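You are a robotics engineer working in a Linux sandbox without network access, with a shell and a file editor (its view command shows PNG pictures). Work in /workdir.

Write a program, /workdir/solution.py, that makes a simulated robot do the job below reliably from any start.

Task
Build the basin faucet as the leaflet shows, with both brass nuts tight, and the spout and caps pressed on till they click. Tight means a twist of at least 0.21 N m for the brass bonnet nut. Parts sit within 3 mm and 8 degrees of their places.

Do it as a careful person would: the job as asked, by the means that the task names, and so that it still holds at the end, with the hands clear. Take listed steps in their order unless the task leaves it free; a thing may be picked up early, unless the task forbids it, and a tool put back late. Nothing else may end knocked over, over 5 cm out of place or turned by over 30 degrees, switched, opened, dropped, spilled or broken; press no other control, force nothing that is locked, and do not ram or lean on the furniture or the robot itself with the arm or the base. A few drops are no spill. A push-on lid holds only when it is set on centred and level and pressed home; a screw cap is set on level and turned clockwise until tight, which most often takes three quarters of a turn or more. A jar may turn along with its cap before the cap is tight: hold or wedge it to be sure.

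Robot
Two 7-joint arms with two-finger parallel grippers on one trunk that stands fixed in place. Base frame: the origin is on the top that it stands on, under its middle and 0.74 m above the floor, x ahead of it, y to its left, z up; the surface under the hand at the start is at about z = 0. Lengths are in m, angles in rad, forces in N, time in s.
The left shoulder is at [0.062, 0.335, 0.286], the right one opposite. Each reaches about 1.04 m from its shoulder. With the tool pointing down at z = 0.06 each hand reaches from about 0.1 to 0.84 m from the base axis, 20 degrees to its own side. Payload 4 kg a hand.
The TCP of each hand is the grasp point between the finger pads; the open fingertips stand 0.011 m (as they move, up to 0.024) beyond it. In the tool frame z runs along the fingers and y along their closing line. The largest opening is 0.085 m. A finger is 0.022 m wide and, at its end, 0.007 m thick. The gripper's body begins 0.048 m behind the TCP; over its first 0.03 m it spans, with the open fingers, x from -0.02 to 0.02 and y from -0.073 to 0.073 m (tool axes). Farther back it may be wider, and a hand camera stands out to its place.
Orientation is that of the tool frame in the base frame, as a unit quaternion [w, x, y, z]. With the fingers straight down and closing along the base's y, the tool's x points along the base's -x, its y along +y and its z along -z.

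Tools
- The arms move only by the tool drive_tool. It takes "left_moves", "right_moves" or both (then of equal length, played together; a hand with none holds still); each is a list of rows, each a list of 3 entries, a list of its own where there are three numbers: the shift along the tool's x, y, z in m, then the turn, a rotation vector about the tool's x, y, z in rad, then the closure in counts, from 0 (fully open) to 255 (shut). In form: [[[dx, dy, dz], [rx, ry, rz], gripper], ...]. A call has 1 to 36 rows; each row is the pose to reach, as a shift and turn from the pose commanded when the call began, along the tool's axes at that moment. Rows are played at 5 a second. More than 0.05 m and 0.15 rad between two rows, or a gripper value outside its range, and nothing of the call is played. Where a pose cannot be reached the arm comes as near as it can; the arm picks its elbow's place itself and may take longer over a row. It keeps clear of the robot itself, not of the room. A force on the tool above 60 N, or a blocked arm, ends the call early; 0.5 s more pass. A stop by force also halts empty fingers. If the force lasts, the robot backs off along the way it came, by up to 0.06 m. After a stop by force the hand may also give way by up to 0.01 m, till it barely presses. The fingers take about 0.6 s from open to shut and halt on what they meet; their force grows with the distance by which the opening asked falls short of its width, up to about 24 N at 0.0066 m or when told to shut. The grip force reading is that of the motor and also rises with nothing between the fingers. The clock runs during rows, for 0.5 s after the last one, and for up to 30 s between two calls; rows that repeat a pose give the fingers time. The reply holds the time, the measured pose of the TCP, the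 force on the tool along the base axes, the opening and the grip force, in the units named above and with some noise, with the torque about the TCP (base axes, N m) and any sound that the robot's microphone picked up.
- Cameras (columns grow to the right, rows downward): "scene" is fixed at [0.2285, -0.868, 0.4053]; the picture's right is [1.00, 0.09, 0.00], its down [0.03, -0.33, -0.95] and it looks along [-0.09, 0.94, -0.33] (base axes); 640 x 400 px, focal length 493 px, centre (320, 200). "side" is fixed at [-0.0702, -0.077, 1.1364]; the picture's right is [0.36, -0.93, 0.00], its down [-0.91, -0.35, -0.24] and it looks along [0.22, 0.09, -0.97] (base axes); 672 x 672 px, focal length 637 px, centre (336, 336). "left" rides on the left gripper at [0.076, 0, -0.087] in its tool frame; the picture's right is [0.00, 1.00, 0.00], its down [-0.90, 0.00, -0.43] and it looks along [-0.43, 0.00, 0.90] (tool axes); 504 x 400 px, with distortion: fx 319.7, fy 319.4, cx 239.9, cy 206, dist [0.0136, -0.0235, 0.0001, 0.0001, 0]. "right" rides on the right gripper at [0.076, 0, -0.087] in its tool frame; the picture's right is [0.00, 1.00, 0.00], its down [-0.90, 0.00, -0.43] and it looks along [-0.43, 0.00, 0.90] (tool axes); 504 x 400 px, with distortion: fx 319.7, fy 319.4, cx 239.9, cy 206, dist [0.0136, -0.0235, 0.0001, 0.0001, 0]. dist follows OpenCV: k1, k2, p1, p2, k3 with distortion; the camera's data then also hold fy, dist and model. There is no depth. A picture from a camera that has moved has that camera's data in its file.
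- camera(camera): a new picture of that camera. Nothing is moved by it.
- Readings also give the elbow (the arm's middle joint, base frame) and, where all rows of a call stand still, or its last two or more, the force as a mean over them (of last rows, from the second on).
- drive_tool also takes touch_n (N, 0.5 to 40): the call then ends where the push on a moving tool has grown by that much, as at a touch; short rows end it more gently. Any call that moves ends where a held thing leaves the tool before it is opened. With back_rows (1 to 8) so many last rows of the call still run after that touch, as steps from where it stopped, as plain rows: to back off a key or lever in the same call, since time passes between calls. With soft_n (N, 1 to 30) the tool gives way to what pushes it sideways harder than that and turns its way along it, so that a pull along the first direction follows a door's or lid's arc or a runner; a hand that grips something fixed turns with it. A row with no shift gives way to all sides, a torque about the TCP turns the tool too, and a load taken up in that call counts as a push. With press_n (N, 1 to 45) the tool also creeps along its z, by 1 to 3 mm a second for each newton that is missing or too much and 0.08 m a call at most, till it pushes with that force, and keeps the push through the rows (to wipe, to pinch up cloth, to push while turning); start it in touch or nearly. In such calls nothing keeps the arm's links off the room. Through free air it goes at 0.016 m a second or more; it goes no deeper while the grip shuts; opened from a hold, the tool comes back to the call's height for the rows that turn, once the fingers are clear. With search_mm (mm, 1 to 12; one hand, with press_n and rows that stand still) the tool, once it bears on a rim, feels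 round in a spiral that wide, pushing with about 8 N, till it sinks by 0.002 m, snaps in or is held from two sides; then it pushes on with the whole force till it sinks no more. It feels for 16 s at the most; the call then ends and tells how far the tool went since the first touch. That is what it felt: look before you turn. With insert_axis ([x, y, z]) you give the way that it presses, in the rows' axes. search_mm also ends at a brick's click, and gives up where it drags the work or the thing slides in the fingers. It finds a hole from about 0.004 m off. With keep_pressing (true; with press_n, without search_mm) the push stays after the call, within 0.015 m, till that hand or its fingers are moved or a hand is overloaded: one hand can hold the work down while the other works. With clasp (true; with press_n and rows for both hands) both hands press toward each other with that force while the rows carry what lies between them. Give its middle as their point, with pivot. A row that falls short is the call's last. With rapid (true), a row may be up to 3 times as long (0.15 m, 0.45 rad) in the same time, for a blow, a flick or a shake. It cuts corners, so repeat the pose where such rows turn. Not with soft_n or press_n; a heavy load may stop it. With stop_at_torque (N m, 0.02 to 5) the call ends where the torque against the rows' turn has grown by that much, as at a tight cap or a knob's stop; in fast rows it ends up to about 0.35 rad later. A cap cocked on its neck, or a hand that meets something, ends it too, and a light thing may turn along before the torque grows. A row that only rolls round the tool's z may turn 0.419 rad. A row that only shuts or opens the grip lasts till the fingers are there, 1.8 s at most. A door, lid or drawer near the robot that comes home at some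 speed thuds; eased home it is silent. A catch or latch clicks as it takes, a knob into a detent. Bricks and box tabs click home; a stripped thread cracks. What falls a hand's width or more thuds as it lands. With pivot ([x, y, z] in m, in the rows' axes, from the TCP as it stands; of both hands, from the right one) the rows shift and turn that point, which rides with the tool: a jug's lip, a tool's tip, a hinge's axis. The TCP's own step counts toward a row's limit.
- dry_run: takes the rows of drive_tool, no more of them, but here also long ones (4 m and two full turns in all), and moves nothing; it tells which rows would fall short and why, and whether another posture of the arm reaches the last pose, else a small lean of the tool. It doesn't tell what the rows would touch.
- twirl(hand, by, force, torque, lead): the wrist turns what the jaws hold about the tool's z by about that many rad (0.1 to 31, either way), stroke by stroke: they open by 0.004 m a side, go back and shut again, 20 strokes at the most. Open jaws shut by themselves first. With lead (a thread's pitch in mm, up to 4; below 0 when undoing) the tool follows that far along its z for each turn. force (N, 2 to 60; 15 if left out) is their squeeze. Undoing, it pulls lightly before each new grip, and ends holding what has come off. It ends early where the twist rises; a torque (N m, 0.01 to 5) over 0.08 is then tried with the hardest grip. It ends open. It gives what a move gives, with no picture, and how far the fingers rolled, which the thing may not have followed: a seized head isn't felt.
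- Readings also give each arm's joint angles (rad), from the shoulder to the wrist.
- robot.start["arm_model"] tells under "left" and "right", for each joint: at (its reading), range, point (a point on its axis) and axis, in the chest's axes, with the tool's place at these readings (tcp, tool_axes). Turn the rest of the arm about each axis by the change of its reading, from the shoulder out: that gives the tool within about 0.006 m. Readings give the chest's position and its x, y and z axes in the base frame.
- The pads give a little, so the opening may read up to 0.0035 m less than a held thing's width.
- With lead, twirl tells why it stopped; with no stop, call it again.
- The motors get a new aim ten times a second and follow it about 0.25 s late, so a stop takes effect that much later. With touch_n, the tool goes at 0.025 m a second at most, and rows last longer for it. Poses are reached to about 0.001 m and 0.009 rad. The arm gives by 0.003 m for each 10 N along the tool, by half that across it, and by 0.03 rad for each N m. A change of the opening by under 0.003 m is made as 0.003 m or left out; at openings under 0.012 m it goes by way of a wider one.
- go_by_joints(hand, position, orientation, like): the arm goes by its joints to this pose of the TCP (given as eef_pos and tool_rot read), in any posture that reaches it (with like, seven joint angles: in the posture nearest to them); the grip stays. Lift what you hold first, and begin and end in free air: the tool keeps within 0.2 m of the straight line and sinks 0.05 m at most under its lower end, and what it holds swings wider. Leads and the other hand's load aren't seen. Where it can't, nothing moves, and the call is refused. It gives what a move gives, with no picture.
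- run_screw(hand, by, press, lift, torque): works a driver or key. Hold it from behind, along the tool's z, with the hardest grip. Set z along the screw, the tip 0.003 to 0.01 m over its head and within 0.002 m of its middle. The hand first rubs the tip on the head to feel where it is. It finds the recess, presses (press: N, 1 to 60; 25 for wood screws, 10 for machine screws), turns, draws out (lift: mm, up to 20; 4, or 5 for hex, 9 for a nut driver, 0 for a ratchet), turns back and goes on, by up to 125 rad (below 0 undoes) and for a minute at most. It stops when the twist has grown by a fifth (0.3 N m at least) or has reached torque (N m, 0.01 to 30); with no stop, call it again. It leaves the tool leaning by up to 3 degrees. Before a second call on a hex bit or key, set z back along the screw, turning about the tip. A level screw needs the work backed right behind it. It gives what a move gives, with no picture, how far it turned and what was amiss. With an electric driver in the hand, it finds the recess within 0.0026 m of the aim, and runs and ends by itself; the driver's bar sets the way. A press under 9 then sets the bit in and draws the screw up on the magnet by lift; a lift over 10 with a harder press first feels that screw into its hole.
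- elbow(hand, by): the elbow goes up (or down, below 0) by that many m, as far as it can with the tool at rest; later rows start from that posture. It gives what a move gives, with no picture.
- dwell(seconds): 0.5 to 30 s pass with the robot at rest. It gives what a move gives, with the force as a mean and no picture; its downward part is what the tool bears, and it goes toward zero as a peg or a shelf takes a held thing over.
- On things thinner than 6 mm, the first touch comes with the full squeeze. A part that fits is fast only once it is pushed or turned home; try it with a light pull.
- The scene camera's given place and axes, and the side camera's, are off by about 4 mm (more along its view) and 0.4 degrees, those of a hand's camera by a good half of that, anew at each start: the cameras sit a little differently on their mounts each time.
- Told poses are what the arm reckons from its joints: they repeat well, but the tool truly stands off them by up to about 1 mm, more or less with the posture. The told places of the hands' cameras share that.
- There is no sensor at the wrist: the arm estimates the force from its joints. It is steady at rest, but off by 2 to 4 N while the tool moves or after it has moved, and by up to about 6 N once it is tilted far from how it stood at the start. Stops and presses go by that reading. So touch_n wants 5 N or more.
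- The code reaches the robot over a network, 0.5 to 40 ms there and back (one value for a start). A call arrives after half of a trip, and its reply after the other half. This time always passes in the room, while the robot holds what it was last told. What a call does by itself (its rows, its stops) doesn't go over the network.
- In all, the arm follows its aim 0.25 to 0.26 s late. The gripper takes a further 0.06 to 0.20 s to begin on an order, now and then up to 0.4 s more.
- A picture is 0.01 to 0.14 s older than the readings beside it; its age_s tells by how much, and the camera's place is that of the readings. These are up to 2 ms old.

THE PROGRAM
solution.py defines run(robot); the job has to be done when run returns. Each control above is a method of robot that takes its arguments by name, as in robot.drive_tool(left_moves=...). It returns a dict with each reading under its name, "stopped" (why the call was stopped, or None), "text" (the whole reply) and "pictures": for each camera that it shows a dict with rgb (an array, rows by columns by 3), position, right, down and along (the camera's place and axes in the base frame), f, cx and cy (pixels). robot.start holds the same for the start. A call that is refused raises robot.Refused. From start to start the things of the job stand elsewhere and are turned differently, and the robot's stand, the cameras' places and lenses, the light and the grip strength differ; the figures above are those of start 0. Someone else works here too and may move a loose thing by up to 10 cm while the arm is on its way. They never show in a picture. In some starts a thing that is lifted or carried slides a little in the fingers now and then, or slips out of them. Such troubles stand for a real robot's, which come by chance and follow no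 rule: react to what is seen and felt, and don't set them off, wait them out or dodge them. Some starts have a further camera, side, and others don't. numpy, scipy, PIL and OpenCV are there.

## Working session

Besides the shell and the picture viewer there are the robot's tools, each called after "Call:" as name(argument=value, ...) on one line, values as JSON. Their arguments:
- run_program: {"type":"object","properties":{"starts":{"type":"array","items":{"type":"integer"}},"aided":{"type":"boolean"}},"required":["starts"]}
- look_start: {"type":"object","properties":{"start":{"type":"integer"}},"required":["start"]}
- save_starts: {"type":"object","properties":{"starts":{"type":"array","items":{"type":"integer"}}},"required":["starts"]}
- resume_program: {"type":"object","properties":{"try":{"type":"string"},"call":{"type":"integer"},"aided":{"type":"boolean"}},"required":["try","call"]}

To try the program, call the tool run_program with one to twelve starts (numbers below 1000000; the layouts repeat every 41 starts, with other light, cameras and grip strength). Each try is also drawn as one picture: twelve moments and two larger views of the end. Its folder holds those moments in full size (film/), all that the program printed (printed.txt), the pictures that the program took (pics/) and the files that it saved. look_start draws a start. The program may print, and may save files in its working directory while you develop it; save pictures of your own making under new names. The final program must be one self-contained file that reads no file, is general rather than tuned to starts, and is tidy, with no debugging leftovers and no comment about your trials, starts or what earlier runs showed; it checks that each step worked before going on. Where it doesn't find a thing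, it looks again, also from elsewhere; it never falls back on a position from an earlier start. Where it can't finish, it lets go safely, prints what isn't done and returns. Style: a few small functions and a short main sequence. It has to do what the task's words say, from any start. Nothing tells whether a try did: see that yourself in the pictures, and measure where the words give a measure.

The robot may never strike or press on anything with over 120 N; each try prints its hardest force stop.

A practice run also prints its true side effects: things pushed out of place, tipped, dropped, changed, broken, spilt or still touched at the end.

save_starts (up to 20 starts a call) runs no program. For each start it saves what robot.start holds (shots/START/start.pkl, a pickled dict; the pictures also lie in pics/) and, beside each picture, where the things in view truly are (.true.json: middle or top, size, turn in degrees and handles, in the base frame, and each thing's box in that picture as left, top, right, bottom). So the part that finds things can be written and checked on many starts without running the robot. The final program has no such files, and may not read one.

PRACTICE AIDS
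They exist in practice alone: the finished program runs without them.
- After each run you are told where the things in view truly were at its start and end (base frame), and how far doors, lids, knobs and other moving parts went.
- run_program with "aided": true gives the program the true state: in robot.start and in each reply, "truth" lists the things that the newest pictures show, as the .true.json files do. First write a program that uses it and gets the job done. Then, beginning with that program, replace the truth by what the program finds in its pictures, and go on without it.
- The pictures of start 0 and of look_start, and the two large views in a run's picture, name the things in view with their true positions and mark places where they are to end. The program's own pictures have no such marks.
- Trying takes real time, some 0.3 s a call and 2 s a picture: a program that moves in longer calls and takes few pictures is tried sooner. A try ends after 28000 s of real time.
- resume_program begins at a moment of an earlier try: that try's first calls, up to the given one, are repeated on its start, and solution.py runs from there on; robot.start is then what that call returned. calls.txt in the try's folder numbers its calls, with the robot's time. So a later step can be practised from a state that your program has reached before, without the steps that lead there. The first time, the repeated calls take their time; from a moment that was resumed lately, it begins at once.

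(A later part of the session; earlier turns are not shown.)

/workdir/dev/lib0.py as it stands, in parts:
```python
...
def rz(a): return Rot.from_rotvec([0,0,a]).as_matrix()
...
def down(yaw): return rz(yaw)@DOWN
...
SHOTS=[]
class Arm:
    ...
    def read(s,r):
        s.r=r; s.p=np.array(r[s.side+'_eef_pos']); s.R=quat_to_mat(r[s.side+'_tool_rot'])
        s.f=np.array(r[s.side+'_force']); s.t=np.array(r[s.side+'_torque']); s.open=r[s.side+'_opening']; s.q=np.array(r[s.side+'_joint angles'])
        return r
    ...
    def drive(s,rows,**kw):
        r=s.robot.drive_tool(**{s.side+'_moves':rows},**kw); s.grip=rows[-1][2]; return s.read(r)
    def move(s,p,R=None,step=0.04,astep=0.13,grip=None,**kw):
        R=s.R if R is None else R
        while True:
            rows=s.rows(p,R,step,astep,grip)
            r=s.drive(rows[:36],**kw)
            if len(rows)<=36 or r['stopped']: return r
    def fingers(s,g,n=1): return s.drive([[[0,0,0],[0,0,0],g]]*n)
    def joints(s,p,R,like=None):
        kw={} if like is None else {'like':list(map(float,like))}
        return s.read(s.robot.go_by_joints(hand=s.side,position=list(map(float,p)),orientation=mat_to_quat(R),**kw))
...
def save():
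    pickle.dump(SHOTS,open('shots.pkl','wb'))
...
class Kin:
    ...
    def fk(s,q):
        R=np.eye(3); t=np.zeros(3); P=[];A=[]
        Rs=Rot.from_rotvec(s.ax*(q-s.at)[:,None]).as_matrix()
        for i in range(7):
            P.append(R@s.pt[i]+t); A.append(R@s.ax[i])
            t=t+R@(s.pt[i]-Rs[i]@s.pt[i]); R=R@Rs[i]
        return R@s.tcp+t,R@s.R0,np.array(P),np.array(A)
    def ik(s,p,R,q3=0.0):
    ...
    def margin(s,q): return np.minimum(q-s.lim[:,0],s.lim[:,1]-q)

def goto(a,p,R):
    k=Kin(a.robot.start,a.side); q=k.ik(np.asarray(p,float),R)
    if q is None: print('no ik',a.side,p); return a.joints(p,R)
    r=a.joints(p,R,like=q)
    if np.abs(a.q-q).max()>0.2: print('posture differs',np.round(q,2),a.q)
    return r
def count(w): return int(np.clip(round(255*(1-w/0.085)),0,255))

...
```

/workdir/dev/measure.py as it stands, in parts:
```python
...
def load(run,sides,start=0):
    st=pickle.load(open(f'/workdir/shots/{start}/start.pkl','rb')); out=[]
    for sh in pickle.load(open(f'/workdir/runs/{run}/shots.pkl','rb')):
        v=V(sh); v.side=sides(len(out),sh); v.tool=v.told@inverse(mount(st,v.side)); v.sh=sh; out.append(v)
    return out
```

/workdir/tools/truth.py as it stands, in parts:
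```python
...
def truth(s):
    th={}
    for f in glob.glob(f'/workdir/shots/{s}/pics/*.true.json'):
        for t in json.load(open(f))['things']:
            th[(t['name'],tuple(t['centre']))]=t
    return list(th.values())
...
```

View /workdir/start0/pics/000_side.png

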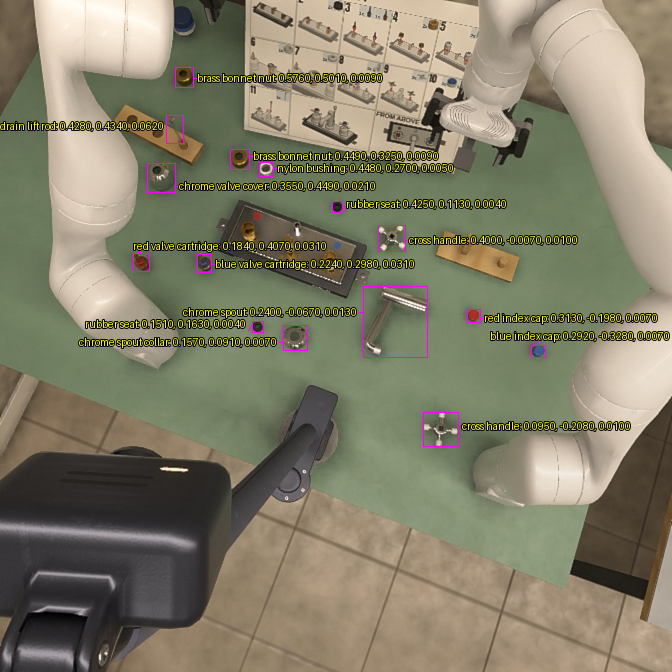

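View /workdir/start0/pics/000_scene.png

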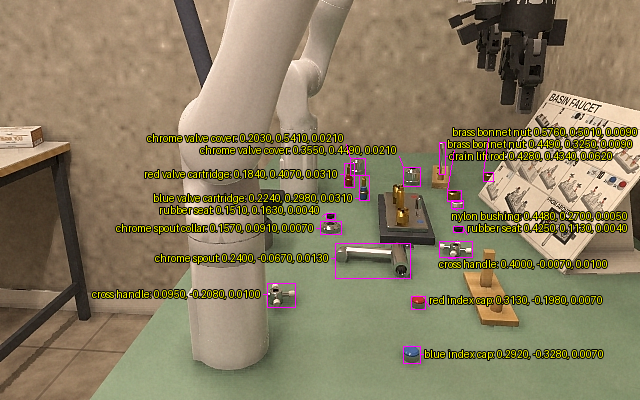

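```bash
cd /workdir && cat dev/e2.py dev/e3.py dev/m2.py dev/m3.py dev/m4.py dev/m5.py; python -c "
import sys; sys.path.insert(0,'tools')
from truth import *
for t in truth(0): print(t)
"; ls runs/006_start0/pics runs/009_start12/pics
```

```text
def run(robot):
    L=Arm(robot,'left'); Rr=Arm(robot,'right')
    T=robot.start['truth']
    if isinstance(T,dict): T=T['things']
    def find(n,near): return min([t for t in T if t['name']==n],key=lambda t:np.hypot(t['centre'][0]-near[0],t['centre'][1]-near[1]))
    t0=time.time()
    r=goto(L,[0.35,0.5,0.3],down(np.pi))
    r=goto(Rr,[0.4,-0.35,0.3],down(-np.pi/2)); say(Rr,r)
    c=np.array([0.38,-0.02,0.3])
    def show(H,V,sg,items):
        p,R=cam_pose(c+[0,sg*0.17,0],c,[sg,0,0])
        for name,near,yaw,z,w in items:
          try:
            t=find(name,near); x,y,_=t['centre']
            if yaw is None: yaw=np.radians(t['yaw']+45)%(np.pi/2)-np.pi
            G=down(yaw)
            if name.startswith('blue'): G=Rot.from_rotvec([0.1,0,0]).as_matrix()@down(-np.pi/2)
            goto(H,[x,y,0.2],G); H.fingers(count(w+0.02))
            H.move([x,y,z+0.05],G); H.look(name+' pre'); H.move([x,y,z],G,step=0.02)
            r=H.fingers(255); say(H,r,name+' grasp'); print('gf',r[H.side+'_grasp_force'])
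            H.move([x,y,0.22],G); H.look(name+' held')
            A=down(-sg*np.pi/2)
            goto(H,c+[0,-sg*0.05,0.012],A); goto(V,p,R);H.move(c+[0,-sg*0.0,0.012],A); V.look(name+' side'); say(H,H.r)
            B=Rot.from_rotvec([sg*1.1,0,0]).as_matrix()@A
            H.move(c+[0,-sg*0.01,0.0],B); V.look(name+' under'); say(H,H.r)
            H.move(c+[0,-sg*0.05,0.012],A)
            V.move(p+[0,sg*0.3,0.05],R)
            goto(H,[x,y,0.2],G); H.move([x,y,z+0.01],G); H.move([x,y,z+0.0005],G); H.fingers(count(w+0.02)); H.move([x,y,0.2],G)
            print('time',time.time()-t0,H.r['clock']); save()
          except robot.Refused as e: print('refused',name,e)
    show(Rr,L,1,[('blue valve cartridge',(0.2,0.3),-np.pi/2,0.055,0.02),('cross handle',(0.4,0),None,0.02,0.04),('red index cap',(0.3,-0.2),-np.pi/2,0.026,0.021),('chrome spout collar',(0.15,0.1),np.pi,0.022,0.044),('rubber seat',(0.42,0.11),np.pi,0.025,0.019)])
    goto(Rr,[0.4,-0.35,0.3],down(-np.pi/2)); Rr.fingers(0); goto(L,[0.4,0.35,0.3],down(np.pi/2))
    show(L,Rr,-1,[('brass bonnet nut',(0.45,0.32),np.pi/2,0.025,0.033),('chrome valve cover',(0.35,0.45),np.pi,0.03,0.046),('drain lift rod',(0.42,0.43),np.pi,0.125,0.014)])
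    save()
def run(robot):
    t0=time.time()
    A={1:Arm(robot,'left'),-1:Arm(robot,'right')}
    for s in (1,-1):
        follow(A[s],[0.33,s*0.33,0.42],down(s*2.0))
    for s in (1,-1):
        a=A[s]
        for eye,tg in [((0.32,0.30,0.52),(0.17,0.45,0)),((0.48,0.30,0.52),(0.52,0.42,0)),((0.55,0.10,0.52),(0.72,0.08,0)),((0.38,0.10,0.52),(0.25,0.10,0))]:
            m=np.array([1,s,1]); p,R=cam_pose(eye*m,tg*m,[0,-1,0])
            follow(a,p,R); a.look('survey')
        follow(a,[0.3,s*0.33,0.55],down(np.pi))
    print(t0,time.time()-t0)
    save()
from measure import *
for s in (0,1,2,41):
    st=pickle.load(open(f'/workdir/shots/{s}/start.pkl','rb'))
    for side in('left','right'): M=mount(st,side); print(s,side,np.round(M[:3,3]*1e3,1),np.round(np.degrees(turn_of(M)),2))
vs=load('010_start0',lambda i,s:'left' if i<18 or i>32 else 'right')
D=dict(bl=260.2,bw=106.2,bz=16.2,bx=-8.5,pl=223.1,pw=80.3,pz=29.1,px=-8.5,vy=80,vr=12.6,vb=10.6,vz=54.5,sr=8.3,sz=67,tx=-38,tr=5.6,tb=3.3,tz=52,dx=-37,dy=80,dr=7.1)
sig={k:2 for k in D}
def shape(d):
    return [Block('dark',d['bw'],d['bl'],0,d['bz'],(d['bx'],0)),Block('chrome',d['pw'],d['pl'],d['bz'],d['pz'],(d['px'],0))]+[Turned('brass',[(d['vr'],d['pz']),(d['vr'],d['vz'])],d['vb'],(0,s*d['vy'],0)) for s in(-1,1)]+[Turned('brass',[(d['sr'],d['pz']),(d['sr'],d['sz'])]),Turned('chrome',[(d['tr'],d['pz']),(d['tr'],d['tz'])],d['tb'],(d['tx'],0,0))]+[Turned('red',[(d['dr'],d['pz']),(d['dr'],d['pz']+.2)],0,(d['dx'],s*d['dy'],0)) for s in(-1,1)]
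T=pose([0.3062,0.1653,0],[0,0,np.pi])
B=[v for v in vs if v.tag.startswith('body')]
ex={'_b'+k:5 for k in'xyc'}|{'_'+c+k:2 for k in'xyz' for c in 'lr'}|{'_'+c+k:.3 for k in'abc' for c in 'lr'}
pv={'_v%d'%i+k:.4 for k in'xyz' for i in range(len(B))}|{'_v%d'%i+k:.05 for k in'abc' for i in range(len(B))}
D|={k:0 for k in ex|pv}
items=[(v,(lambda d,v=v,i=i:(shape(d),inverse(nudged(v.told,np.r_[[d['_v%d'%i+k]*MM for k in 'xyz'],np.radians([d['_v%d'%i+k] for k in 'abc'])])@six(d,'_'+v.side[0]))@T@six(d,'_b'))),finger_mask(v)) for i,v in enumerate(B)]
D=gn(items,D,ex,(12,8,6,4,3),step=0.003)
D=gn(items,D,sig|ex|pv,(4,3,2,2,1.5,1.5),step=0.002)
pickle.dump(D,open('/workdir/out/D0.pkl','wb'))
cv2.imwrite('/workdir/out/a.png',np.hstack([draw(v,*f(D),k=3)[y:y+750,x:x+750] for (v,f,_),x,y in zip([items[5],items[7]],(450,400),(0,0))]))
from measure import *
vs=load('010_start0',lambda i,s:'left' if i<18 or i>32 else 'right')
D0=pickle.load(open('/workdir/out/D0.pkl','rb'))
F=[v for v in vs if v.tag.startswith('fingers') and v.open>0.005]
D={k:D0[k] for k in D0 if k[:2] in('_l','_r')}|dict(nx=11,fx=-11,yo=6.4,yi=1.25,yf=0,z0=-37.5,z1=-3.7)|{'t%d'%i:t for i,t in enumerate((11,17.8,22,24,24.4))}
def shape(d,v,i):
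    w=v.open*500; t=d['t%d'%i]
    return [Block('',0.01,d['yo']-d['yi'],t+d['z0'],t+d['z1'],(d['nx'],s*(w+(d['yo']+d['yi'])/2))) for s in(-1,1)]+[Block('',.01,.01,t-34,t-6,(d['fx'],s*(w+d['yf']))) for s in(-1,1)]
items=[(v,(lambda d,v=v,i=i:(shape(d,v,i%5),inverse(v.told@six(d,'_'+v.side[0]))@v.tool)),None) for i,v in enumerate(F)]
sig={k:1.0 for k in D if k[0]!='_'}; sig['t0']=0.01
cal={'_'+c+k:.4 for k in'xyz' for c in 'lr'}|{'_'+c+k:.05 for k in'abc' for c in 'lr'}
D=gn(items,D,{k:v*3 for k,v in cal.items() if k[2] in 'xyz'},(5,4,3),step=0.001)
D=gn(items,D,sig|cal,(3,2,2,1.5,1.5),step=0.001)
pickle.dump(D,open('/workdir/out/D1.pkl','wb'))
cv2.imwrite('/workdir/out/a.png',np.vstack([np.hstack([draw(v,*f(D),k=3,step=0.0005)[680:1200,x:x+w] for (v,f,_),x,w in zip([items[0],items[5],items[8]],(0,1020,500),(420,420,450))])]))
from measure import *
D1=pickle.load(open('/workdir/out/D1.pkl','rb'))
vs=load('010_start0',lambda i,s:'left' if i<18 or i>32 else 'right')
def cam(v): return v.told@six(D1,'_'+v.side[0])
# spout frame: z along the sleeve from its foot, x toward the nozzle
S=[v for v in vs if v.tag=='spout']
def spout(d):
    return [Turned('',[(d['r0'],0),(d['r1'],d['h1']),(d['r2'],d['h2'])],d['b']),
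            Turned('',[(d['ar'],14),(d['ar'],d['al'])],0,(0,0,d['az']),(0,np.pi/2+np.radians(d['aa']),0)),
            Turned('',[(d['nr'],0),(d['nr'],d['nh'])],0,(d['nx'],0,d['nz']),(0,np.radians(d['na']),0))]
D=dict(r0=15.1,r1=14.6,h1=80,r2=10.7,h2=84,b=9,ar=8.5,al=98,az=73,aa=2.5,nr=11.2,nh=11.2,nx=103.2,nz=47.9,na=0)
sig={k:3 for k in D}
T=pose_of_axes([0.292,-0.1085,0.015],[-1,0,0],[0,0,1],[0,1,0])
ex={'_b'+k:4 for k in'xyz'}|{'_b'+k:2 for k in'abc'}; D|={k:0 for k in ex}
D['_bb']=0.3;D['_bc']=-1.8
items=[(v,(lambda d,v=v:(spout(d),inverse(cam(v))@T@six(d,'_b'))),finger_mask(v)) for v in S]
import sys
if len(sys.argv)>1:
    D=gn(items,D,ex,(6,4,4)); D=gn(items,D,sig|ex,(4,3,3,2,2))
cv2.imwrite('/workdir/out/a.png',np.hstack([draw(v,*f(D),k=2,step=0.0007,box=560) for v,f,_ in (items[1],items[3])]))
from measure import *
D1=pickle.load(open('/workdir/out/D1.pkl','rb'))
def side(i,s):
    hold='right' if i<20 else 'left'
    return hold if i%4<2 else {'left':'right','right':'left'}[hold]
vs=load('008_start0',side)
def cam(v): return v.told@six(D1,'_'+v.side[0])
# holder tool poses at 'side' and 'under'
c=np.array([0.38,-0.02,0.3])
def down(y): return pose(turn=(0,0,y))@pose(turn=(0,np.pi,0))
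def setup(k,shape,D,xy,yaw,z,pyaw,dz=0):
    sg=1 if k<5 else -1; v=vs[4*k:4*k+4]
    H=pose(c+[0,0,0.012])@down(-sg*np.pi/2); U=pose(c+[0,-sg*0.01,0],(sg*1.1,0,0))@down(-sg*np.pi/2)
    G=pose([*xy,z])@down(yaw); P=pose([*xy,dz],(0,0,pyaw))
    if k==0: G=pose([*xy,z],(0.1,0,0))@down(yaw)
    inh=inverse(G)@pose([*xy,dz],(0,0,pyaw if k else 0))
    Ts=[P,v[1].tool@inh,H@inh,U@inh]
    ex={'_%d'%i+a:s for i in range(4) for a,s in zip('xyzabc',(1.2,1.2,.7,.3,.3,2))}; D|={k:0 for k in ex}
    items=[(w,(lambda d,w=w,i=i:(shape(d),inverse(cam(w))@Ts[i]@six(d,'_%d'%i))),finger_mask(w,0.0003) if i<2 and k!=1 else None) for i,w in enumerate(v)][:3]
    sig={k:.7 for k in D if k[0]!='_'}
    D=gn(items,D,{k:v*2 for k,v in ex.items()},(7,5,4,3),step=0.0007,verbose=False); D=gn(items,D,sig|ex,(3,2.5,2,2,1.5),step=0.0007,verbose=False)
    print(k,' '.join('%s=%.2f'%(k,D[k]) for k in sig))
    return np.vstack([draw(w,*f(D),k=2.5,step=0.0005,box=300) for w,f,_ in items])
out=[]
out.append(setup(0,lambda d:[Turned('',[(d['r'],0),(d['r'],d['z1'])]),Turned('',[(d['fr'],d['z1']),(d['fr'],d['z2'])]),Turned('',[(d['nr'],d['z2']),(d['nr'],d['z3'])]),Block('',d['s'],d['s'],d['z3'],d['z4']),Turned('',[(d['pr'],d['z4']),(d['pr'],62)])],dict(r=9.3,z1=18.5,fr=12.4,z2=21.5,nr=7.4,z3=32,s=8,z4=54,pr=3),(0.224,0.298),-np.pi/2,0.058,np.radians(-27)))
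out.append(setup(1,lambda d:[Turned('',[(d['r'],0),(d['r'],20)]),Block('',d['s'],d['s'],20,20.05)]+[Turned('',p,0,(0,0,d['az']),t) for t in((0,np.pi/2,0),(0,-np.pi/2,0),(np.pi/2,0,0),(-np.pi/2,0,0)) for p in([(d['ar'],10),(d['ar'],d['k0'])],[(d['ar'],d['k0']),(d['kr'],d['k1']),(d['kr'],d['k2']),(d['ke'],29.5)])],dict(r=10,s=9,az=12,ar=3,k0=20,k1=22,k2=27.5,kr=5,ke=3),(0.4,-0.007),np.radians(27)-np.pi,0.0234,np.radians(-18)))
out.append(setup(2,lambda d:[Turned('',[(d['r'],0),(d['r'],d['z1'])]),Turned('',[(d['r'],d['z1']),(d['r2'],13)])],dict(r=10.5,z1=10,r2=8.7),(0.313,-0.198),-np.pi/2,0.0268,0))
out.append(setup(3,lambda d:[Turned('',[(d['r'],0),(d['r'],d['z1']),(d['r2'],14)],d['b'])],dict(r=22,z1=9,r2=16,b=9.4),(0.157,0.091),np.pi,0.0222,0))
out.append(setup(4,lambda d:[Turned('',[(d['r'],0),(d['r'],d['h'])],d['b'])],dict(r=9.5,h=8,b=3.6),(0.425,0.113),np.pi,0.024,0))
out.append(setup(5,lambda d:[Turned('',[(d['r'],0),(d['r'],d['z1']),(d['r2'],18)],d['b'])],dict(r=16.5,z1=16.8,r2=15.3,b=8.3),(0.449,0.325),np.pi/2,0.0249,0))
out.append(setup(6,lambda d:[Turned('',[(d['r'],0),(d['r'],d['z0']),(d['r1'],d['z1']),(d['r1'],d['z2']),(d['r2'],42)],d['b'])],dict(r=23,z0=9,z1=12,r1=21.2,z2=33,r2=14,b=8.5),(0.355,0.449),np.pi,0.0319,0))
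out.append(setup(7,lambda d:[Turned('',[(d['r'],0),(d['r'],d['z0'])]),Turned('',[(d['r0'],d['z0']),(d['r1'],d['z1']),(d['r1'],d['z2']),(d['r2'],113)])],dict(r=2.5,z0=96,r0=4,z1=99,r1=7,z2=110,r2=5),(0.428,0.434),np.pi,0.1247,0,0.005))
cv2.imwrite('/workdir/out/a.png',np.hstack(out[:4]));cv2.imwrite('/workdir/out/c.png',np.hstack(out[4:]))
{'name': 'rubber seat', 'centre': [0.425, 0.113, 0.004], 'size': [0.019, 0.019, 0.008], 'yaw': 84.0, 'tilt': 0, 'foot_top_z': [0.0, 0.008], 'box': [-17, 40, 5, 60]}
{'name': 'red valve cartridge', 'centre': [0.184, 0.407, 0.031], 'size': [0.025, 0.025, 0.062], 'yaw': 60.0, 'tilt': 0, 'foot_top_z': [0.0, 0.062]}
{'name': 'chrome valve cover', 'centre': [0.355, 0.449, 0.021], 'size': [0.046, 0.046, 0.042], 'yaw': -152.0, 'tilt': 0, 'foot_top_z': [0.0, 0.042], 'box': [278, -6, 306, 0]}
{'name': 'cross handle', 'centre': [0.095, -0.208, 0.01], 'size': [0.059, 0.059, 0.02], 'yaw': -167.0, 'tilt': 0, 'foot_top_z': [0.0, 0.02]}
{'name': 'rubber seat', 'centre': [0.151, 0.163, 0.004], 'size': [0.019, 0.019, 0.008], 'yaw': 133.0, 'tilt': 0, 'foot_top_z': [0.0, 0.008]}
{'name': 'blue valve cartridge', 'centre': [0.224, 0.298, 0.031], 'size': [0.025, 0.025, 0.062], 'yaw': -27.0, 'tilt': 0, 'foot_top_z': [0.0, 0.062]}
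{'name': 'chrome valve cover', 'centre': [0.203, 0.541, 0.021], 'size': [0.046, 0.046, 0.042], 'yaw': -9.0, 'tilt': 0, 'foot_top_z': [0.0, 0.042]}
{'name': 'cross handle', 'centre': [0.4, -0.007, 0.01], 'size': [0.059, 0.059, 0.02], 'yaw': -18.0, 'tilt': 0, 'foot_top_z': [0.0, 0.02]}
{'name': 'nylon bushing', 'centre': [0.448, 0.27, 0.005], 'size': [0.026, 0.026, 0.01], 'yaw': 56.0, 'tilt': 0, 'foot_top_z': [0.0, 0.01], 'box': [122, 59, 146, 83]}
{'name': 'chrome spout collar', 'centre': [0.157, 0.091, 0.007], 'size': [0.044, 0.044, 0.014], 'yaw': -30.0, 'tilt': 0, 'foot_top_z': [0.0, 0.014]}
{'name': 'drain lift rod', 'centre': [0.428, 0.434, 0.062], 'size': [0.014, 0.014, 0.113], 'yaw': -98.0, 'tilt': 2, 'foot_top_z': [0.005, 0.118], 'box': [276, 39, 300, 59]}
{'name': 'brass bonnet nut', 'centre': [0.449, 0.325, 0.009], 'size': [0.033, 0.033, 0.018], 'yaw': -169.0, 'tilt': 0, 'foot_top_z': [0.0, 0.018], 'box': [165, 55, 197, 87]}
{'name': 'red index cap', 'centre': [0.313, -0.198, 0.007], 'size': [0.021, 0.021, 0.013], 'yaw': 128.0, 'tilt': 0, 'foot_top_z': [0.0, 0.013]}
{'name': 'brass bonnet nut', 'centre': [0.576, 0.501, 0.009], 'size': [0.033, 0.033, 0.018], 'yaw': -167.0, 'tilt': 0, 'foot_top_z': [0.0, 0.018], 'box': [308, 161, 336, 189]}
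{'name': 'blue index cap', 'centre': [0.292, -0.328, 0.007], 'size': [0.021, 0.021, 0.013], 'yaw': 85.0, 'tilt': 0, 'foot_top_z': [0.0, 0.013]}
{'name': 'chrome spout', 'centre': [0.24, -0.067, 0.013], 'size': [0.03, 0.132, 0.089], 'yaw': -179.0, 'tilt': 90, 'foot_top_z': [-0.004, 0.031]}
runs/006_start0/pics:
000_left.json
000_left.png
000_right.json
000_right.png
000_scene.json
000_scene.png
000_side.json
000_side.png
005_left.json
005_left.png
007_left.json
007_left.png
009_left.json
009_left.png
012_left.json
012_left.png
014_left.json
014_left.png
016_left.json
016_left.png
020_left.json
020_left.png
022_left.json
022_left.png
024_left.json
024_left.png
026_left.json
026_left.png
029_left.json
029_left.png
031_left.json
031_left.png

runs/009_start12/pics:
000_left.json
000_left.png
000_right.json
000_right.png
000_scene.json
000_scene.png
000_side.json
000_side.png
005_left.json
005_left.png
007_left.json
007_left.png
010_left.json
010_left.png
012_left.json
012_left.png
016_right.json
016_right.png
018_right.json
018_right.png
020_right.json
020_right.png
023_right.json
023_right.png
```

```bash
cd /workdir && python -c "
import cv2,numpy as np,glob,pickle
S=pickle.load(open('runs/006_start0/shots.pkl','rb'))
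print([s['tag'] for s in S])
ims=[s['pic']['rgb'][:,:,::-1] for s in S]
cv2.imwrite('out/a.png',np.vstack([np.hstack([cv2.resize(i,None,fx=.6,fy=.6,interpolation=cv2.INTER_AREA) for i in ims[k:k+4]]) for k in (0,4,8)]))
"
```

```text
['leaf', 'leaf', 'leaf', 'leaf', 'leaf', 'leaf', 'body', 'body', 'body', 'body', 'body', 'body']
```

View /workdir/out/a.png

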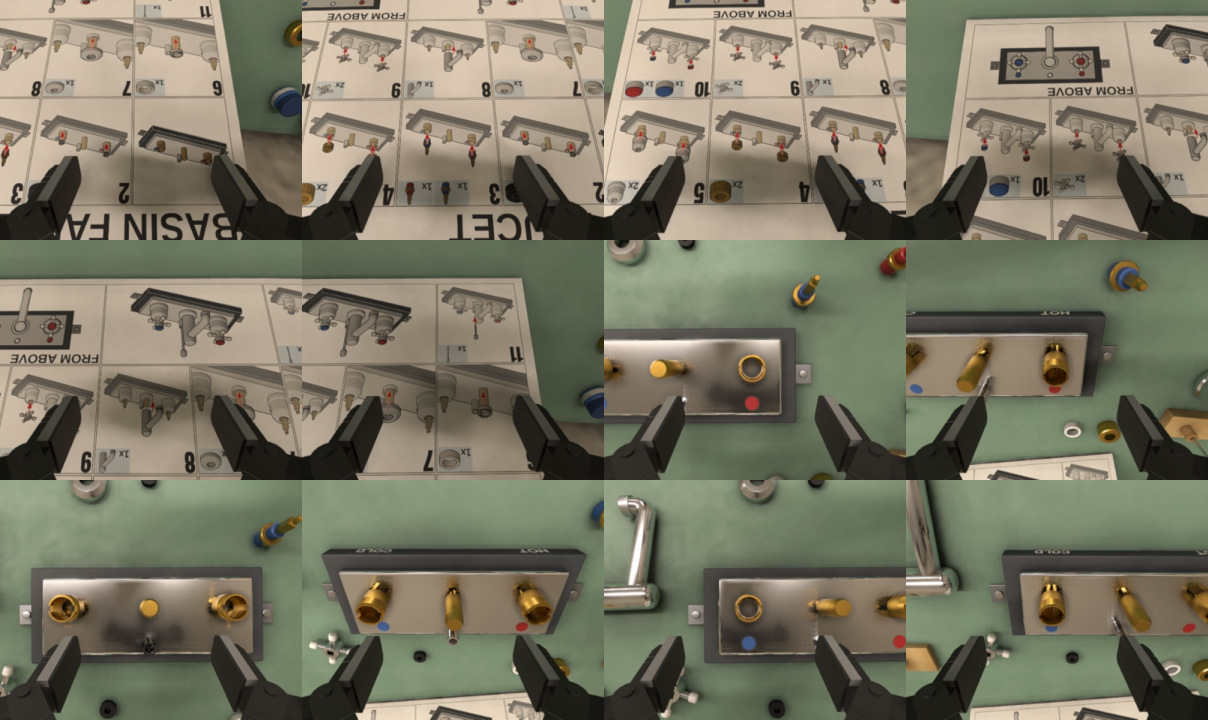

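```bash
cd /workdir && python -c "
import pickle
D=pickle.load(open('out/D0.pkl','rb')); print({k:round(v,2) for k,v in D.items() if k[:2] in('_b','_l','_r')})
"; cat > dev/lib1.py <<'EOF'

LOG=open('log.txt','w')
def log(*a):
    print(*[np.round(x,4) if isinstance(x,np.ndarray) else x for x in a],file=LOG,flush=True)
def rep(a,r,tag):
    t=r['text']; extra=[l for l in t.split('\n') if not l.startswith(('left','right','chest','clock','truth','- ','  '))]
    log(tag,'t',r['clock'],'p',a.p,'f',a.f,'tq',a.t,'open',a.open,'stop',r['stopped'],'|',' '.join(extra)[:700])
def T4(p,R):
    T=np.eye(4); T[:3,:3]=R; T[:3,3]=p; return T
def tipz(w): return np.interp(w,[.0112,.0252,.0452,.0652,.0852],[.02445,.02405,.02195,.0178,.011])
FX,FY=0.3062,0.1645
HOT=np.array([FX,FY+.08]); COLD=np.array([FX,FY-.08]); POST=np.array([FX,FY]); TUBE=np.array([FX+.0383,FY])
def okq(a,T):
    k=Kin(a.robot.start,a.side); q=k.ik(T[:3,3],T[:3,:3])
    if q is None: return -1
    m=k.margin(q); return min(m.min(),m[6]-0.3)
def park(a):
    k=Kin(a.robot.start,a.side); q=np.array([0,-0.2,0,0.9,0,1.2,0]); p,R,_,_=k.fk(q)
    if np.abs(a.q-q).max()>0.1: a.joints(p,R,like=q)
def up(T,h): T=T.copy(); T[2,3]+=h; return T
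def go(a,T): return goto(a,T[:3,3],T[:3,:3])
def mv(a,T,**k): return a.move(T[:3,3],T[:3,:3],**k)
def tr(a,name):
    r=a.robot.camera(camera=a.side); SHOTS.append(dict(tag=name,pic=dict(r['pictures'][a.side]),p=a.p,R=a.R,open=a.open,truth=r.get('truth')))
    for t in r['truth']:
        if name in t['name']: log('   truth',t['name'],t['centre'],t['yaw'],t['tilt'],t['foot_top_z'])
def pick(A,xy,tip_h,w,yaws,squeeze=255,only=None,z0=0):
    best=None
    for a in A:
        if only and a.side!=only: continue
        for y in yaws:
            for t in np.radians([0,8,-8,16,-16,24,-24,32,-32,40,-40]):
                R=down(y)@Rot.from_rotvec([0,t,0]).as_matrix()
                c=np.r_[xy,tip_h+0.011*abs(np.sin(t))+0.004*np.cos(t)]
                T=T4(c-R[:,2]*(tipz(w)-0.004),R)
                m=min(okq(a,T),okq(a,up(T,.15)))
                s=abs(t)*3-min(m,0.4)
                if m>0.05 and (best is None or s<best[0]): best=(s,a,T,t)
    _,a,T,t=best; log('pick',a.side,xy,'tilt',np.degrees(t))
    park([b for b in A if b is not a][0])
    go(a,up(T,.17)); a.fingers(count(w+.014)); mv(a,up(T,.03)); mv(a,T,step=.015); mv(a,T)
    rep(a,a.fingers(squeeze),'grip'); H=np.linalg.inv(T4(a.p,a.R))@T4([*xy,z0],np.eye(3))
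    mv(a,up(T,.17),step=.03)
    return a,H
def over(a,H,xy,z,yaws):
    c=[T4([*xy,z],rz(y))@np.linalg.inv(H) for y in yaws]
    T=max(c,key=lambda T:min(okq(a,T),okq(a,up(T,.08)),0.5)-0.05*Rot.from_matrix(a.R.T@T[:3,:3]).magnitude())
    go(a,up(T,.08)); mv(a,up(T,.004),step=.03); mv(a,up(T,.004)); return T
def foot(a,H): return (T4(a.p,a.R)@H)[:3,3]
def lower(a,T,H,d,n=6,tag=''):
    T2=up(T,-d); r=mv(a,T2,step=.004,touch_n=n); rep(a,r,tag+' lower'); log('   foot',foot(a,H)); return r
def search(a,H,n=10,mm=3,tag=''):
    r=a.drive([[[0,0,0],[0,0,0],a.grip]],press_n=n,search_mm=mm,insert_axis=(a.R.T@[0,0,-1]).tolist()); rep(a,r,tag+' search'); log('   foot',foot(a,H)); return r
def letgo(a,w,name,h=.06):
    a.fingers(count(w+.012)); a.move(a.p+[0,0,h]); tr(a,name)
ANY=np.radians(np.arange(0,360,30))
EOF
cat > dev/e5.py <<'EOF'
def run(robot):
    A=[Arm(robot,'left'),Arm(robot,'right')]
    try:
        for xy,v in (((0.425,0.113),HOT),((0.151,0.163),COLD)):
            a,H=pick(A,xy,0.004,0.019,ANY,count(0.0172)); tr(a,'seat')
            T=over(a,H,v,0.0546,ANY); tr(a,'seat'); lower(a,T,H,0.0035,tag='seat'); letgo(a,0.019,'seat'); a.move(a.p+[0,0,.05])
        for xy,y0,v in (((0.184,0.407),60,HOT),((0.224,0.298),-27,COLD)):
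            a,H=pick(A,xy,0.036,0.008,np.radians(y0+np.array([0,90,180,270]))); tr(a,'cartr')
            H=H@T4([0,0,0],rz(np.radians(y0)))
            T=over(a,H,v,0.0546,np.radians([90,-90])); tr(a,'cartr'); lower(a,T,H,0.03,tag='cart'); tr(a,'cartr')
            search(a,H,tag='cart'); letgo(a,0.008,'cartr'); a.move(a.p+[0,0,.05])
        for xy,v in (((0.449,0.325),HOT),((0.576,0.501),COLD)):
            a,H=pick(A,xy,0.005,0.033,ANY); tr(a,'nut')
            T=over(a,H,v,0.095,ANY); tr(a,'nut'); lower(a,T,H,0.06,tag='nut'); tr(a,'nut')
            for i in range(3):
                r=a.read(robot.twirl(hand=a.side,by=12,force=20,torque=0.3,lead=1.5)); rep(a,r,'twirl'); log(r['text'][-600:]); tr(a,'nut')
                if r['stopped']: break
            letgo(a,0.033,'nut'); a.move(a.p+[0,0,.05])
    finally:
        save()
EOF
cat dev/lib0.py dev/lib1.py dev/e5.py > solution.py
```

```text
{'_bx': np.float64(0.37), '_by': np.float64(2.92), '_bc': np.float64(0.04), '_lx': np.float64(-1.0), '_rx': np.float64(0.71), '_ly': np.float64(-1.86), '_ry': np.float64(1.83), '_lz': np.float64(-0.05), '_rz': np.float64(0.72), '_la': np.float64(-0.15), '_ra': np.float64(0.43), '_lb': np.float64(0.15), '_rb': np.float64(-0.24), '_lc': np.float64(0.19), '_rc': np.float64(0.03)}
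```

Call:
run_program(starts=[0], aided=true)

```text
start 0: the program ran to its end; ended at 254 s after 115 calls; force stops 0; side effects: none; picture: runs/011_start0/film.png
truly, at the start (base frame, m): rubber seat middle [0.425, 0.113, 0.004], turned 84.0 degrees; red valve cartridge middle [0.184, 0.407, 0.031], turned 60.0 degrees; chrome valve cover middle [0.355, 0.449, 0.021], turned -152.0 degrees; cross handle middle [0.095, -0.208, 0.01], turned -167.0 degrees; rubber seat middle [0.151, 0.163, 0.004], turned 133.0 degrees; blue valve cartridge middle [0.224, 0.298, 0.031], turned -27.0 degrees; chrome valve cover middle [0.203, 0.541, 0.021], turned -9.0 degrees; cross handle middle [0.4, -0.007, 0.01], turned -18.0 degrees; nylon bushing middle [0.448, 0.27, 0.005], turned 56.0 degrees; chrome spout collar middle [0.157, 0.091, 0.007], turned -30.0 degrees; drain lift rod middle [0.428, 0.434, 0.062], turned -98.0 degrees; brass bonnet nut middle [0.449, 0.325, 0.009], turned -169.0 degrees; red index cap middle [0.313, -0.198, 0.007], turned 128.0 degrees; brass bonnet nut middle [0.576, 0.501, 0.009], turned -167.0 degrees; blue index cap middle [0.292, -0.328, 0.007], turned 85.0 degrees; chrome spout middle [0.24, -0.067, 0.013], turned -179.0 degrees
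truly, at the end (base frame, m): rubber seat middle [0.424, 0.113, 0.004], turned 83.0 degrees; red valve cartridge middle [0.303, 0.196, 0.045], turned -113.0 degrees; chrome valve cover middle [0.355, 0.449, 0.021], turned -152.0 degrees; cross handle middle [0.095, -0.208, 0.01], turned -167.0 degrees; rubber seat middle [0.305, 0.08, 0.039], turned 85.0 degrees; blue valve cartridge middle [0.305, 0.08, 0.08], turned -7.0 degrees; chrome valve cover middle [0.203, 0.541, 0.021], turned -9.0 degrees; cross handle middle [0.4, -0.007, 0.01], turned -18.0 degrees; nylon bushing middle [0.448, 0.27, 0.005], turned 56.0 degrees; chrome spout collar middle [0.157, 0.091, 0.007], turned -30.0 degrees; drain lift rod middle [0.428, 0.434, 0.062], turned -98.0 degrees; brass bonnet nut middle [0.303, 0.192, 0.047], turned -20.0 degrees; red index cap middle [0.313, -0.198, 0.007], turned 128.0 degrees; brass bonnet nut middle [0.304, 0.08, 0.066], turned 14.0 degrees; blue index cap middle [0.292, -0.328, 0.007], turned 85.0 degrees; chrome spout middle [0.24, -0.067, 0.013], turned -179.0 degrees
```

```bash
cd /workdir && cut -c1-420 runs/011_start0/log.txt
```

```text
pick left (0.425, 0.113) tilt 0.0
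grip t 28.4 p [0.4255 0.113  0.028 ] f [ 0.9 -0.2  1.6] tq [-0.26  0.    0.02] open 0.0268 stop None | 
   truth rubber seat [0.424, 0.113, 0.004] 83.0 0 [0.0, 0.008]
   truth rubber seat [0.151, 0.163, 0.004] 133.0 0 [0.0, 0.008]
   truth rubber seat [0.424, 0.113, 0.004] 83.0 0 [0.0, 0.008]
   truth rubber seat [0.151, 0.163, 0.004] 133.0 0 [0.0, 0.008]
seat lower t 34.1 p [0.3067 0.2454 0.0802] f [2.4 1.4 6.5] tq [-0.07  0.2   0.1 ] open 0.0168 stop None | 
   foot [0.3063 0.2454 0.0522]
   truth rubber seat [0.424, 0.113, 0.004] 83.0 0 [0.0, 0.008]
   truth rubber seat [0.151, 0.163, 0.004] 133.0 0 [0.0, 0.008]
pick right (0.151, 0.163) tilt 0.0
grip t 56.1 p [0.151  0.1627 0.0276] f [0.4 0.  1.9] tq [0.01 0.15 0.07] open 0.0184 stop None | 
   truth rubber seat [0.424, 0.113, 0.004] 83.0 0 [0.0, 0.008]
   truth rubber seat [0.151, 0.164, 0.175] 133.0 1 [0.171, 0.18]
   truth rubber seat [0.424, 0.113, 0.004] 83.0 0 [0.0, 0.008]
   truth rubber seat [0.306, 0.084, 0.063] 133.0 0 [0.059, 0.067]
seat lower t 62.7 p [0.3064 0.0847 0.0803] f [-0.9 -0.4  2.2] tq [0.04 0.02 0.04] open 0.0184 stop stopped in row 2 (right hand): the force on the tool changed by as much as was asked; the commanded pose now lies on the row's line, as far along as the tool got | stopped in row 2 (right hand): the force on the tool changed by as much as was asked; the commanded pose now lies on the row's line, as far along as the tool
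   foot [0.3064 0.0849 0.0527]
   truth rubber seat [0.424, 0.113, 0.004] 83.0 0 [0.0, 0.008]
   truth rubber seat [0.306, 0.081, 0.04] 131.0 76 [0.027, 0.053]
pick right (0.184, 0.407) tilt 16.0
grip t 78.9 p [0.1811 0.4022 0.0754] f [1.2 1.7 3.5] tq [-0.34  0.3   0.03] open 0.0076 stop None | 
   truth red valve cartridge [0.183, 0.407, 0.187] 59.0 0 [0.156, 0.218]
   truth blue valve cartridge [0.224, 0.298, 0.031] -27.0 0 [0.0, 0.062]
   truth red valve cartridge [0.306, 0.246, 0.09] 89.0 0 [0.059, 0.121]
   truth blue valve cartridge [0.224, 0.298, 0.031] -27.0 0 [0.0, 0.062]
cart lower t 87.3 p [0.3064 0.2388 0.1315] f [ 1.3 -0.1  2.3] tq [-0.02  0.3   0.11] open 0.0076 stop stopped in row 4 (right hand): the force on the tool changed by as much as was asked; the commanded pose now lies on the row's line, as far along as the tool got | stopped in row 4 (right hand): the force on the tool changed by as much as was asked; the commanded pose now lies on the row's line, as far along as the t
   foot [0.307  0.2449 0.0561]
   truth red valve cartridge [0.306, 0.245, 0.087] 89.0 1 [0.056, 0.118]
   truth blue valve cartridge [0.224, 0.298, 0.031] -27.0 0 [0.0, 0.062]
cart search t 104.5 p [0.3059 0.2414 0.131 ] f [-2.   0.1  9.7] tq [-0.27  0.03 -0.03] open 0.008 stop None | the right tool went since the first touch: [-0.0001, 0.0021, -0.0007]
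   foot [0.3066 0.2476 0.0557]
   truth red valve cartridge [0.306, 0.248, 0.087] 90.0 0 [0.056, 0.118]
   truth blue valve cartridge [0.224, 0.298, 0.031] -27.0 0 [0.0, 0.062]
pick right (0.224, 0.298) tilt 0.0
grip t 116.3 p [0.224  0.2976 0.0603] f [-0.2 -0.2  1. ] tq [0.07 0.12 0.16] open 0.008 stop None | 
   truth red valve cartridge [0.306, 0.248, 0.087] 90.0 0 [0.056, 0.118]
   truth blue valve cartridge [0.224, 0.298, 0.201] -28.0 1 [0.17, 0.233]
   truth red valve cartridge [0.306, 0.248, 0.087] 90.0 0 [0.056, 0.118]
   truth blue valve cartridge [0.306, 0.085, 0.09] -90.0 0 [0.059, 0.121]
cart lower t 124.2 p [0.306  0.0843 0.1163] f [-0.2  1.1  0.9] tq [-0.17  0.12  0.05] open 0.008 stop stopped in row 3 (right hand): the force on the tool changed by as much as was asked; the commanded pose now lies on the row's line, as far along as the tool got | stopped in row 3 (right hand): the force on the tool changed by as much as was asked; the commanded pose now lies on the row's line, as far along as the t
   foot [0.3063 0.0845 0.056 ]
   truth red valve cartridge [0.306, 0.248, 0.087] 90.0 0 [0.056, 0.118]
   truth blue valve cartridge [0.306, 0.085, 0.087] -90.0 0 [0.056, 0.118]
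cart search t 129.9 p [0.3038 0.0807 0.1091] f [0.5 0.1 4.3] tq [-0.03  0.26  0.04] open 0.008 stop stopped in row 1 (right hand): it sank and bears again, or is held from two sides; the commanded pose is now the measured one | the right tool went since the first touch: [-0.0021, -0.0039, -0.007] stopped in row 1 (right hand): it sank and bears again, or is held from two sides; the commanded pose is now the measured 
   foot [0.3052 0.08   0.0488]
   truth red valve cartridge [0.306, 0.248, 0.087] 90.0 0 [0.056, 0.118]
   truth blue valve cartridge [0.306, 0.084, 0.08] -89.0 9 [0.047, 0.113]
pick left (0.449, 0.325) tilt 0.0
grip t 148.4 p [0.4486 0.3249 0.0282] f [-0.3 -1.1  2. ] tq [ 0.28 -0.14 -0.19] open 0.0324 stop None | 
   truth brass bonnet nut [0.449, 0.325, 0.179] -169.0 0 [0.17, 0.189]
   truth brass bonnet nut [0.576, 0.501, 0.009] -167.0 0 [0.0, 0.018]
   truth brass bonnet nut [0.307, 0.244, 0.108] -169.0 0 [0.099, 0.117]
   truth brass bonnet nut [0.576, 0.501, 0.009] -167.0 0 [0.0, 0.018]
nut lower t 155.7 p [0.3056 0.2442 0.1053] f [ 1.2 -1.1  1.1] tq [ 0.03  0.1  -0.1 ] open 0.0324 stop stopped in row 7 (left hand): the force on the tool changed by as much as was asked; the commanded pose now lies on the row's line, as far along as the tool got | stopped in row 7 (left hand): the force on the tool changed by as much as was asked; the commanded pose now lies on the row's line, as far along as the too
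   foot [0.306  0.2444 0.0771]
   truth brass bonnet nut [0.306, 0.245, 0.087] -168.0 3 [0.076, 0.097]
   truth brass bonnet nut [0.576, 0.501, 0.009] -167.0 0 [0.0, 0.018]
twirl t 178.8 p [0.3072 0.2451 0.102 ] f [-0.5 -2.1  2.2] tq [ 0.32 -0.16 -0.08] open 0.0 stop the grip shut on nothing | fingers rolled: 2.618 strokes: 2 stopped: the grip shut on nothing
les: [-0.305, 0.393, -0.787, 2.363, 0.532, 0.555, 0.656]
left_elbow: [0.2081, 0.3839, 0.6761]
right_eef_pos: [0.4716, -0.3287, 0.838]
right_tool_rot: [-0.001, 0.813, 0.0, 0.582]
right_force: [0.0, 0.9, 5.8]
right_mean force: [-0.08, 0.83, 5.8]
right_torque: [0.19, 0.65, -0.01]
right_opening: 0.02
right_grasp_force: 0.0
right_joint angles: [0.028, -0.202, 0.016, 0.906, 0.01, 1.196, -0.005]
right_elbow: [-0.025, -0.3381, 0.6981]
chest position: [-0.0, 0.0002, 0.2857]
chest axes: [[1.0, 0.0, 0.0], [0.0, 1.0, 0.0], [0.0, 0.0, 1.0]]
fingers rolled: 2.618
strokes: 2
stopped: the grip shut on nothing
   truth brass bonnet nut [0.303, 0.192, 0.047] -20.0 127 [0.023, 0.071]
   truth brass bonnet nut [0.576, 0.501, 0.009] -167.0 0 [0.0, 0.018]
   truth brass bonnet nut [0.303, 0.192, 0.047] -20.0 127 [0.023, 0.071]
   truth brass bonnet nut [0.576, 0.501, 0.009] -167.0 0 [0.0, 0.018]
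pick left (0.576, 0.501) tilt 0.0
grip t 191.0 p [0.5758 0.5013 0.0285] f [-0.6 -0.3  1.9] tq [ 0.11  0.04 -0.05] open 0.032 stop None | 
   truth brass bonnet nut [0.303, 0.192, 0.047] -20.0 127 [0.023, 0.071]
   truth brass bonnet nut [0.576, 0.5, 0.179] -167.0 1 [0.169, 0.188]
   truth brass bonnet nut [0.303, 0.192, 0.047] -20.0 127 [0.023, 0.071]
   truth brass bonnet nut [0.306, 0.085, 0.109] -167.0 0 [0.1, 0.118]
nut lower t 201.3 p [0.3061 0.0839 0.0932] f [ 0.4 -1.   2.3] tq [-0.13  0.07 -0.02] open 0.032 stop stopped in row 12 (left hand): the force on the tool changed by as much as was asked; the commanded pose now lies on the row's line, as far along as the tool got | stopped in row 12 (left hand): the force on the tool changed by as much as was asked; the commanded pose now lies on the row's line, as far along as the to
   foot [0.3063 0.0835 0.0647]
   truth brass bonnet nut [0.303, 0.192, 0.047] -20.0 127 [0.023, 0.071]
   truth brass bonnet nut [0.306, 0.083, 0.074] -167.0 1 [0.065, 0.083]
twirl t 250.9 p [0.3063 0.0828 0.0989] f [ 1.  -1.8  1.9] tq [-0.07  0.05 -0.01] open 0.016 stop the grip shut on nothing | fingers rolled: 9.425 strokes: 4 stopped: the grip shut on nothing
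angles: [0.541, 0.456, -0.328, 2.11, 0.257, 0.62, 0.525]
left_elbow: [0.22, 0.2409, 0.6652]
right_eef_pos: [0.4716, -0.3287, 0.838]
right_tool_rot: [-0.001, 0.813, 0.0, 0.582]
right_force: [-0.3, 0.9, 5.8]
right_mean force: [-0.26, 0.93, 5.84]
right_torque: [0.13, 0.64, -0.02]
right_opening: 0.02
right_grasp_force: 0.0
right_joint angles: [0.028, -0.202, 0.016, 0.906, 0.01, 1.196, -0.005]
right_elbow: [-0.025, -0.3379, 0.6982]
chest position: [-0.0, 0.0002, 0.2857]
chest axes: [[1.0, 0.0, 0.0], [0.0, 1.0, 0.0], [0.0, 0.0, 1.0]]
fingers rolled: 9.425
strokes: 4
stopped: the grip shut on nothing
   truth brass bonnet nut [0.303, 0.192, 0.047] -20.0 127 [0.023, 0.071]
   truth brass bonnet nut [0.305, 0.08, 0.065] 14.0 2 [0.056, 0.075]
   truth brass bonnet nut [0.303, 0.192, 0.047] -20.0 127 [0.023, 0.071]
   truth brass bonnet nut [0.304, 0.08, 0.066] 14.0 0 [0.057, 0.075]
```

```bash
cd /workdir && sed -i 's/FX,FY=0.3062,0.1645/FX,FY=0.3058,0.1622/; s/a.fingers(squeeze)/a.fingers(squeeze,3)/; s/a.fingers(count(w+.012));/a.fingers(count(w+.012),3);/' dev/lib1.py && python - <<'EOF'
import re
s=open('/workdir/dev/lib1.py').read()
s=s.replace("' '.join(extra)[:700]","' '.join(l for l in extra if not l.startswith('stopped'))[:300]").replace("'stop',r['stopped']","'stop',(r['stopped'] or '')[:90]")
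open('/workdir/dev/lib1.py','w').write(s)
s=open('/workdir/dev/e5.py').read()
s=s.replace("0.0546","0.056").replace("log(r['text'][-600:]); ","")
open('/workdir/dev/e5.py','w').write(s)
EOF
cat dev/lib0.py dev/lib1.py dev/e5.py > solution.py
```

```text
(no output)
```

Call:
run_program(starts=[0], aided=true)

```text
start 0: the program ran to its end; ended at 326 s after 117 calls; force stops 0; side effects: none; picture: runs/012_start0/film.png
truly, at the start (base frame, m): rubber seat middle [0.425, 0.113, 0.004], turned 84.0 degrees; red valve cartridge middle [0.184, 0.407, 0.031], turned 60.0 degrees; chrome valve cover middle [0.355, 0.449, 0.021], turned -152.0 degrees; cross handle middle [0.095, -0.208, 0.01], turned -167.0 degrees; rubber seat middle [0.151, 0.163, 0.004], turned 133.0 degrees; blue valve cartridge middle [0.224, 0.298, 0.031], turned -27.0 degrees; chrome valve cover middle [0.203, 0.541, 0.021], turned -9.0 degrees; cross handle middle [0.4, -0.007, 0.01], turned -18.0 degrees; nylon bushing middle [0.448, 0.27, 0.005], turned 56.0 degrees; chrome spout collar middle [0.157, 0.091, 0.007], turned -30.0 degrees; drain lift rod middle [0.428, 0.434, 0.062], turned -98.0 degrees; brass bonnet nut middle [0.449, 0.325, 0.009], turned -169.0 degrees; red index cap middle [0.313, -0.198, 0.007], turned 128.0 degrees; brass bonnet nut middle [0.576, 0.501, 0.009], turned -167.0 degrees; blue index cap middle [0.292, -0.328, 0.007], turned 85.0 degrees; chrome spout middle [0.24, -0.067, 0.013], turned -179.0 degrees
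truly, at the end (base frame, m): rubber seat middle [0.305, 0.241, 0.034], turned 98.0 degrees; red valve cartridge middle [0.305, 0.24, 0.069], turned 87.0 degrees; chrome valve cover middle [0.355, 0.449, 0.021], turned -152.0 degrees; cross handle middle [0.095, -0.208, 0.01], turned -167.0 degrees; rubber seat middle [0.306, 0.081, 0.039], turned 168.0 degrees; blue valve cartridge middle [0.288, 0.088, 0.071], turned -111.0 degrees; chrome valve cover middle [0.203, 0.541, 0.021], turned -9.0 degrees; cross handle middle [0.408, -0.017, 0.01], turned 7.0 degrees; nylon bushing middle [0.448, 0.27, 0.005], turned 56.0 degrees; chrome spout collar middle [0.157, 0.091, 0.007], turned -30.0 degrees; drain lift rod middle [0.428, 0.434, 0.062], turned -98.0 degrees; brass bonnet nut middle [0.305, 0.24, 0.055], turned 23.0 degrees; red index cap middle [0.313, -0.198, 0.007], turned 128.0 degrees; brass bonnet nut middle [0.38, 0.012, 0.009], turned 6.0 degrees; blue index cap middle [0.292, -0.328, 0.007], turned 85.0 degrees; chrome spout middle [0.24, -0.067, 0.013], turned -179.0 degrees
```

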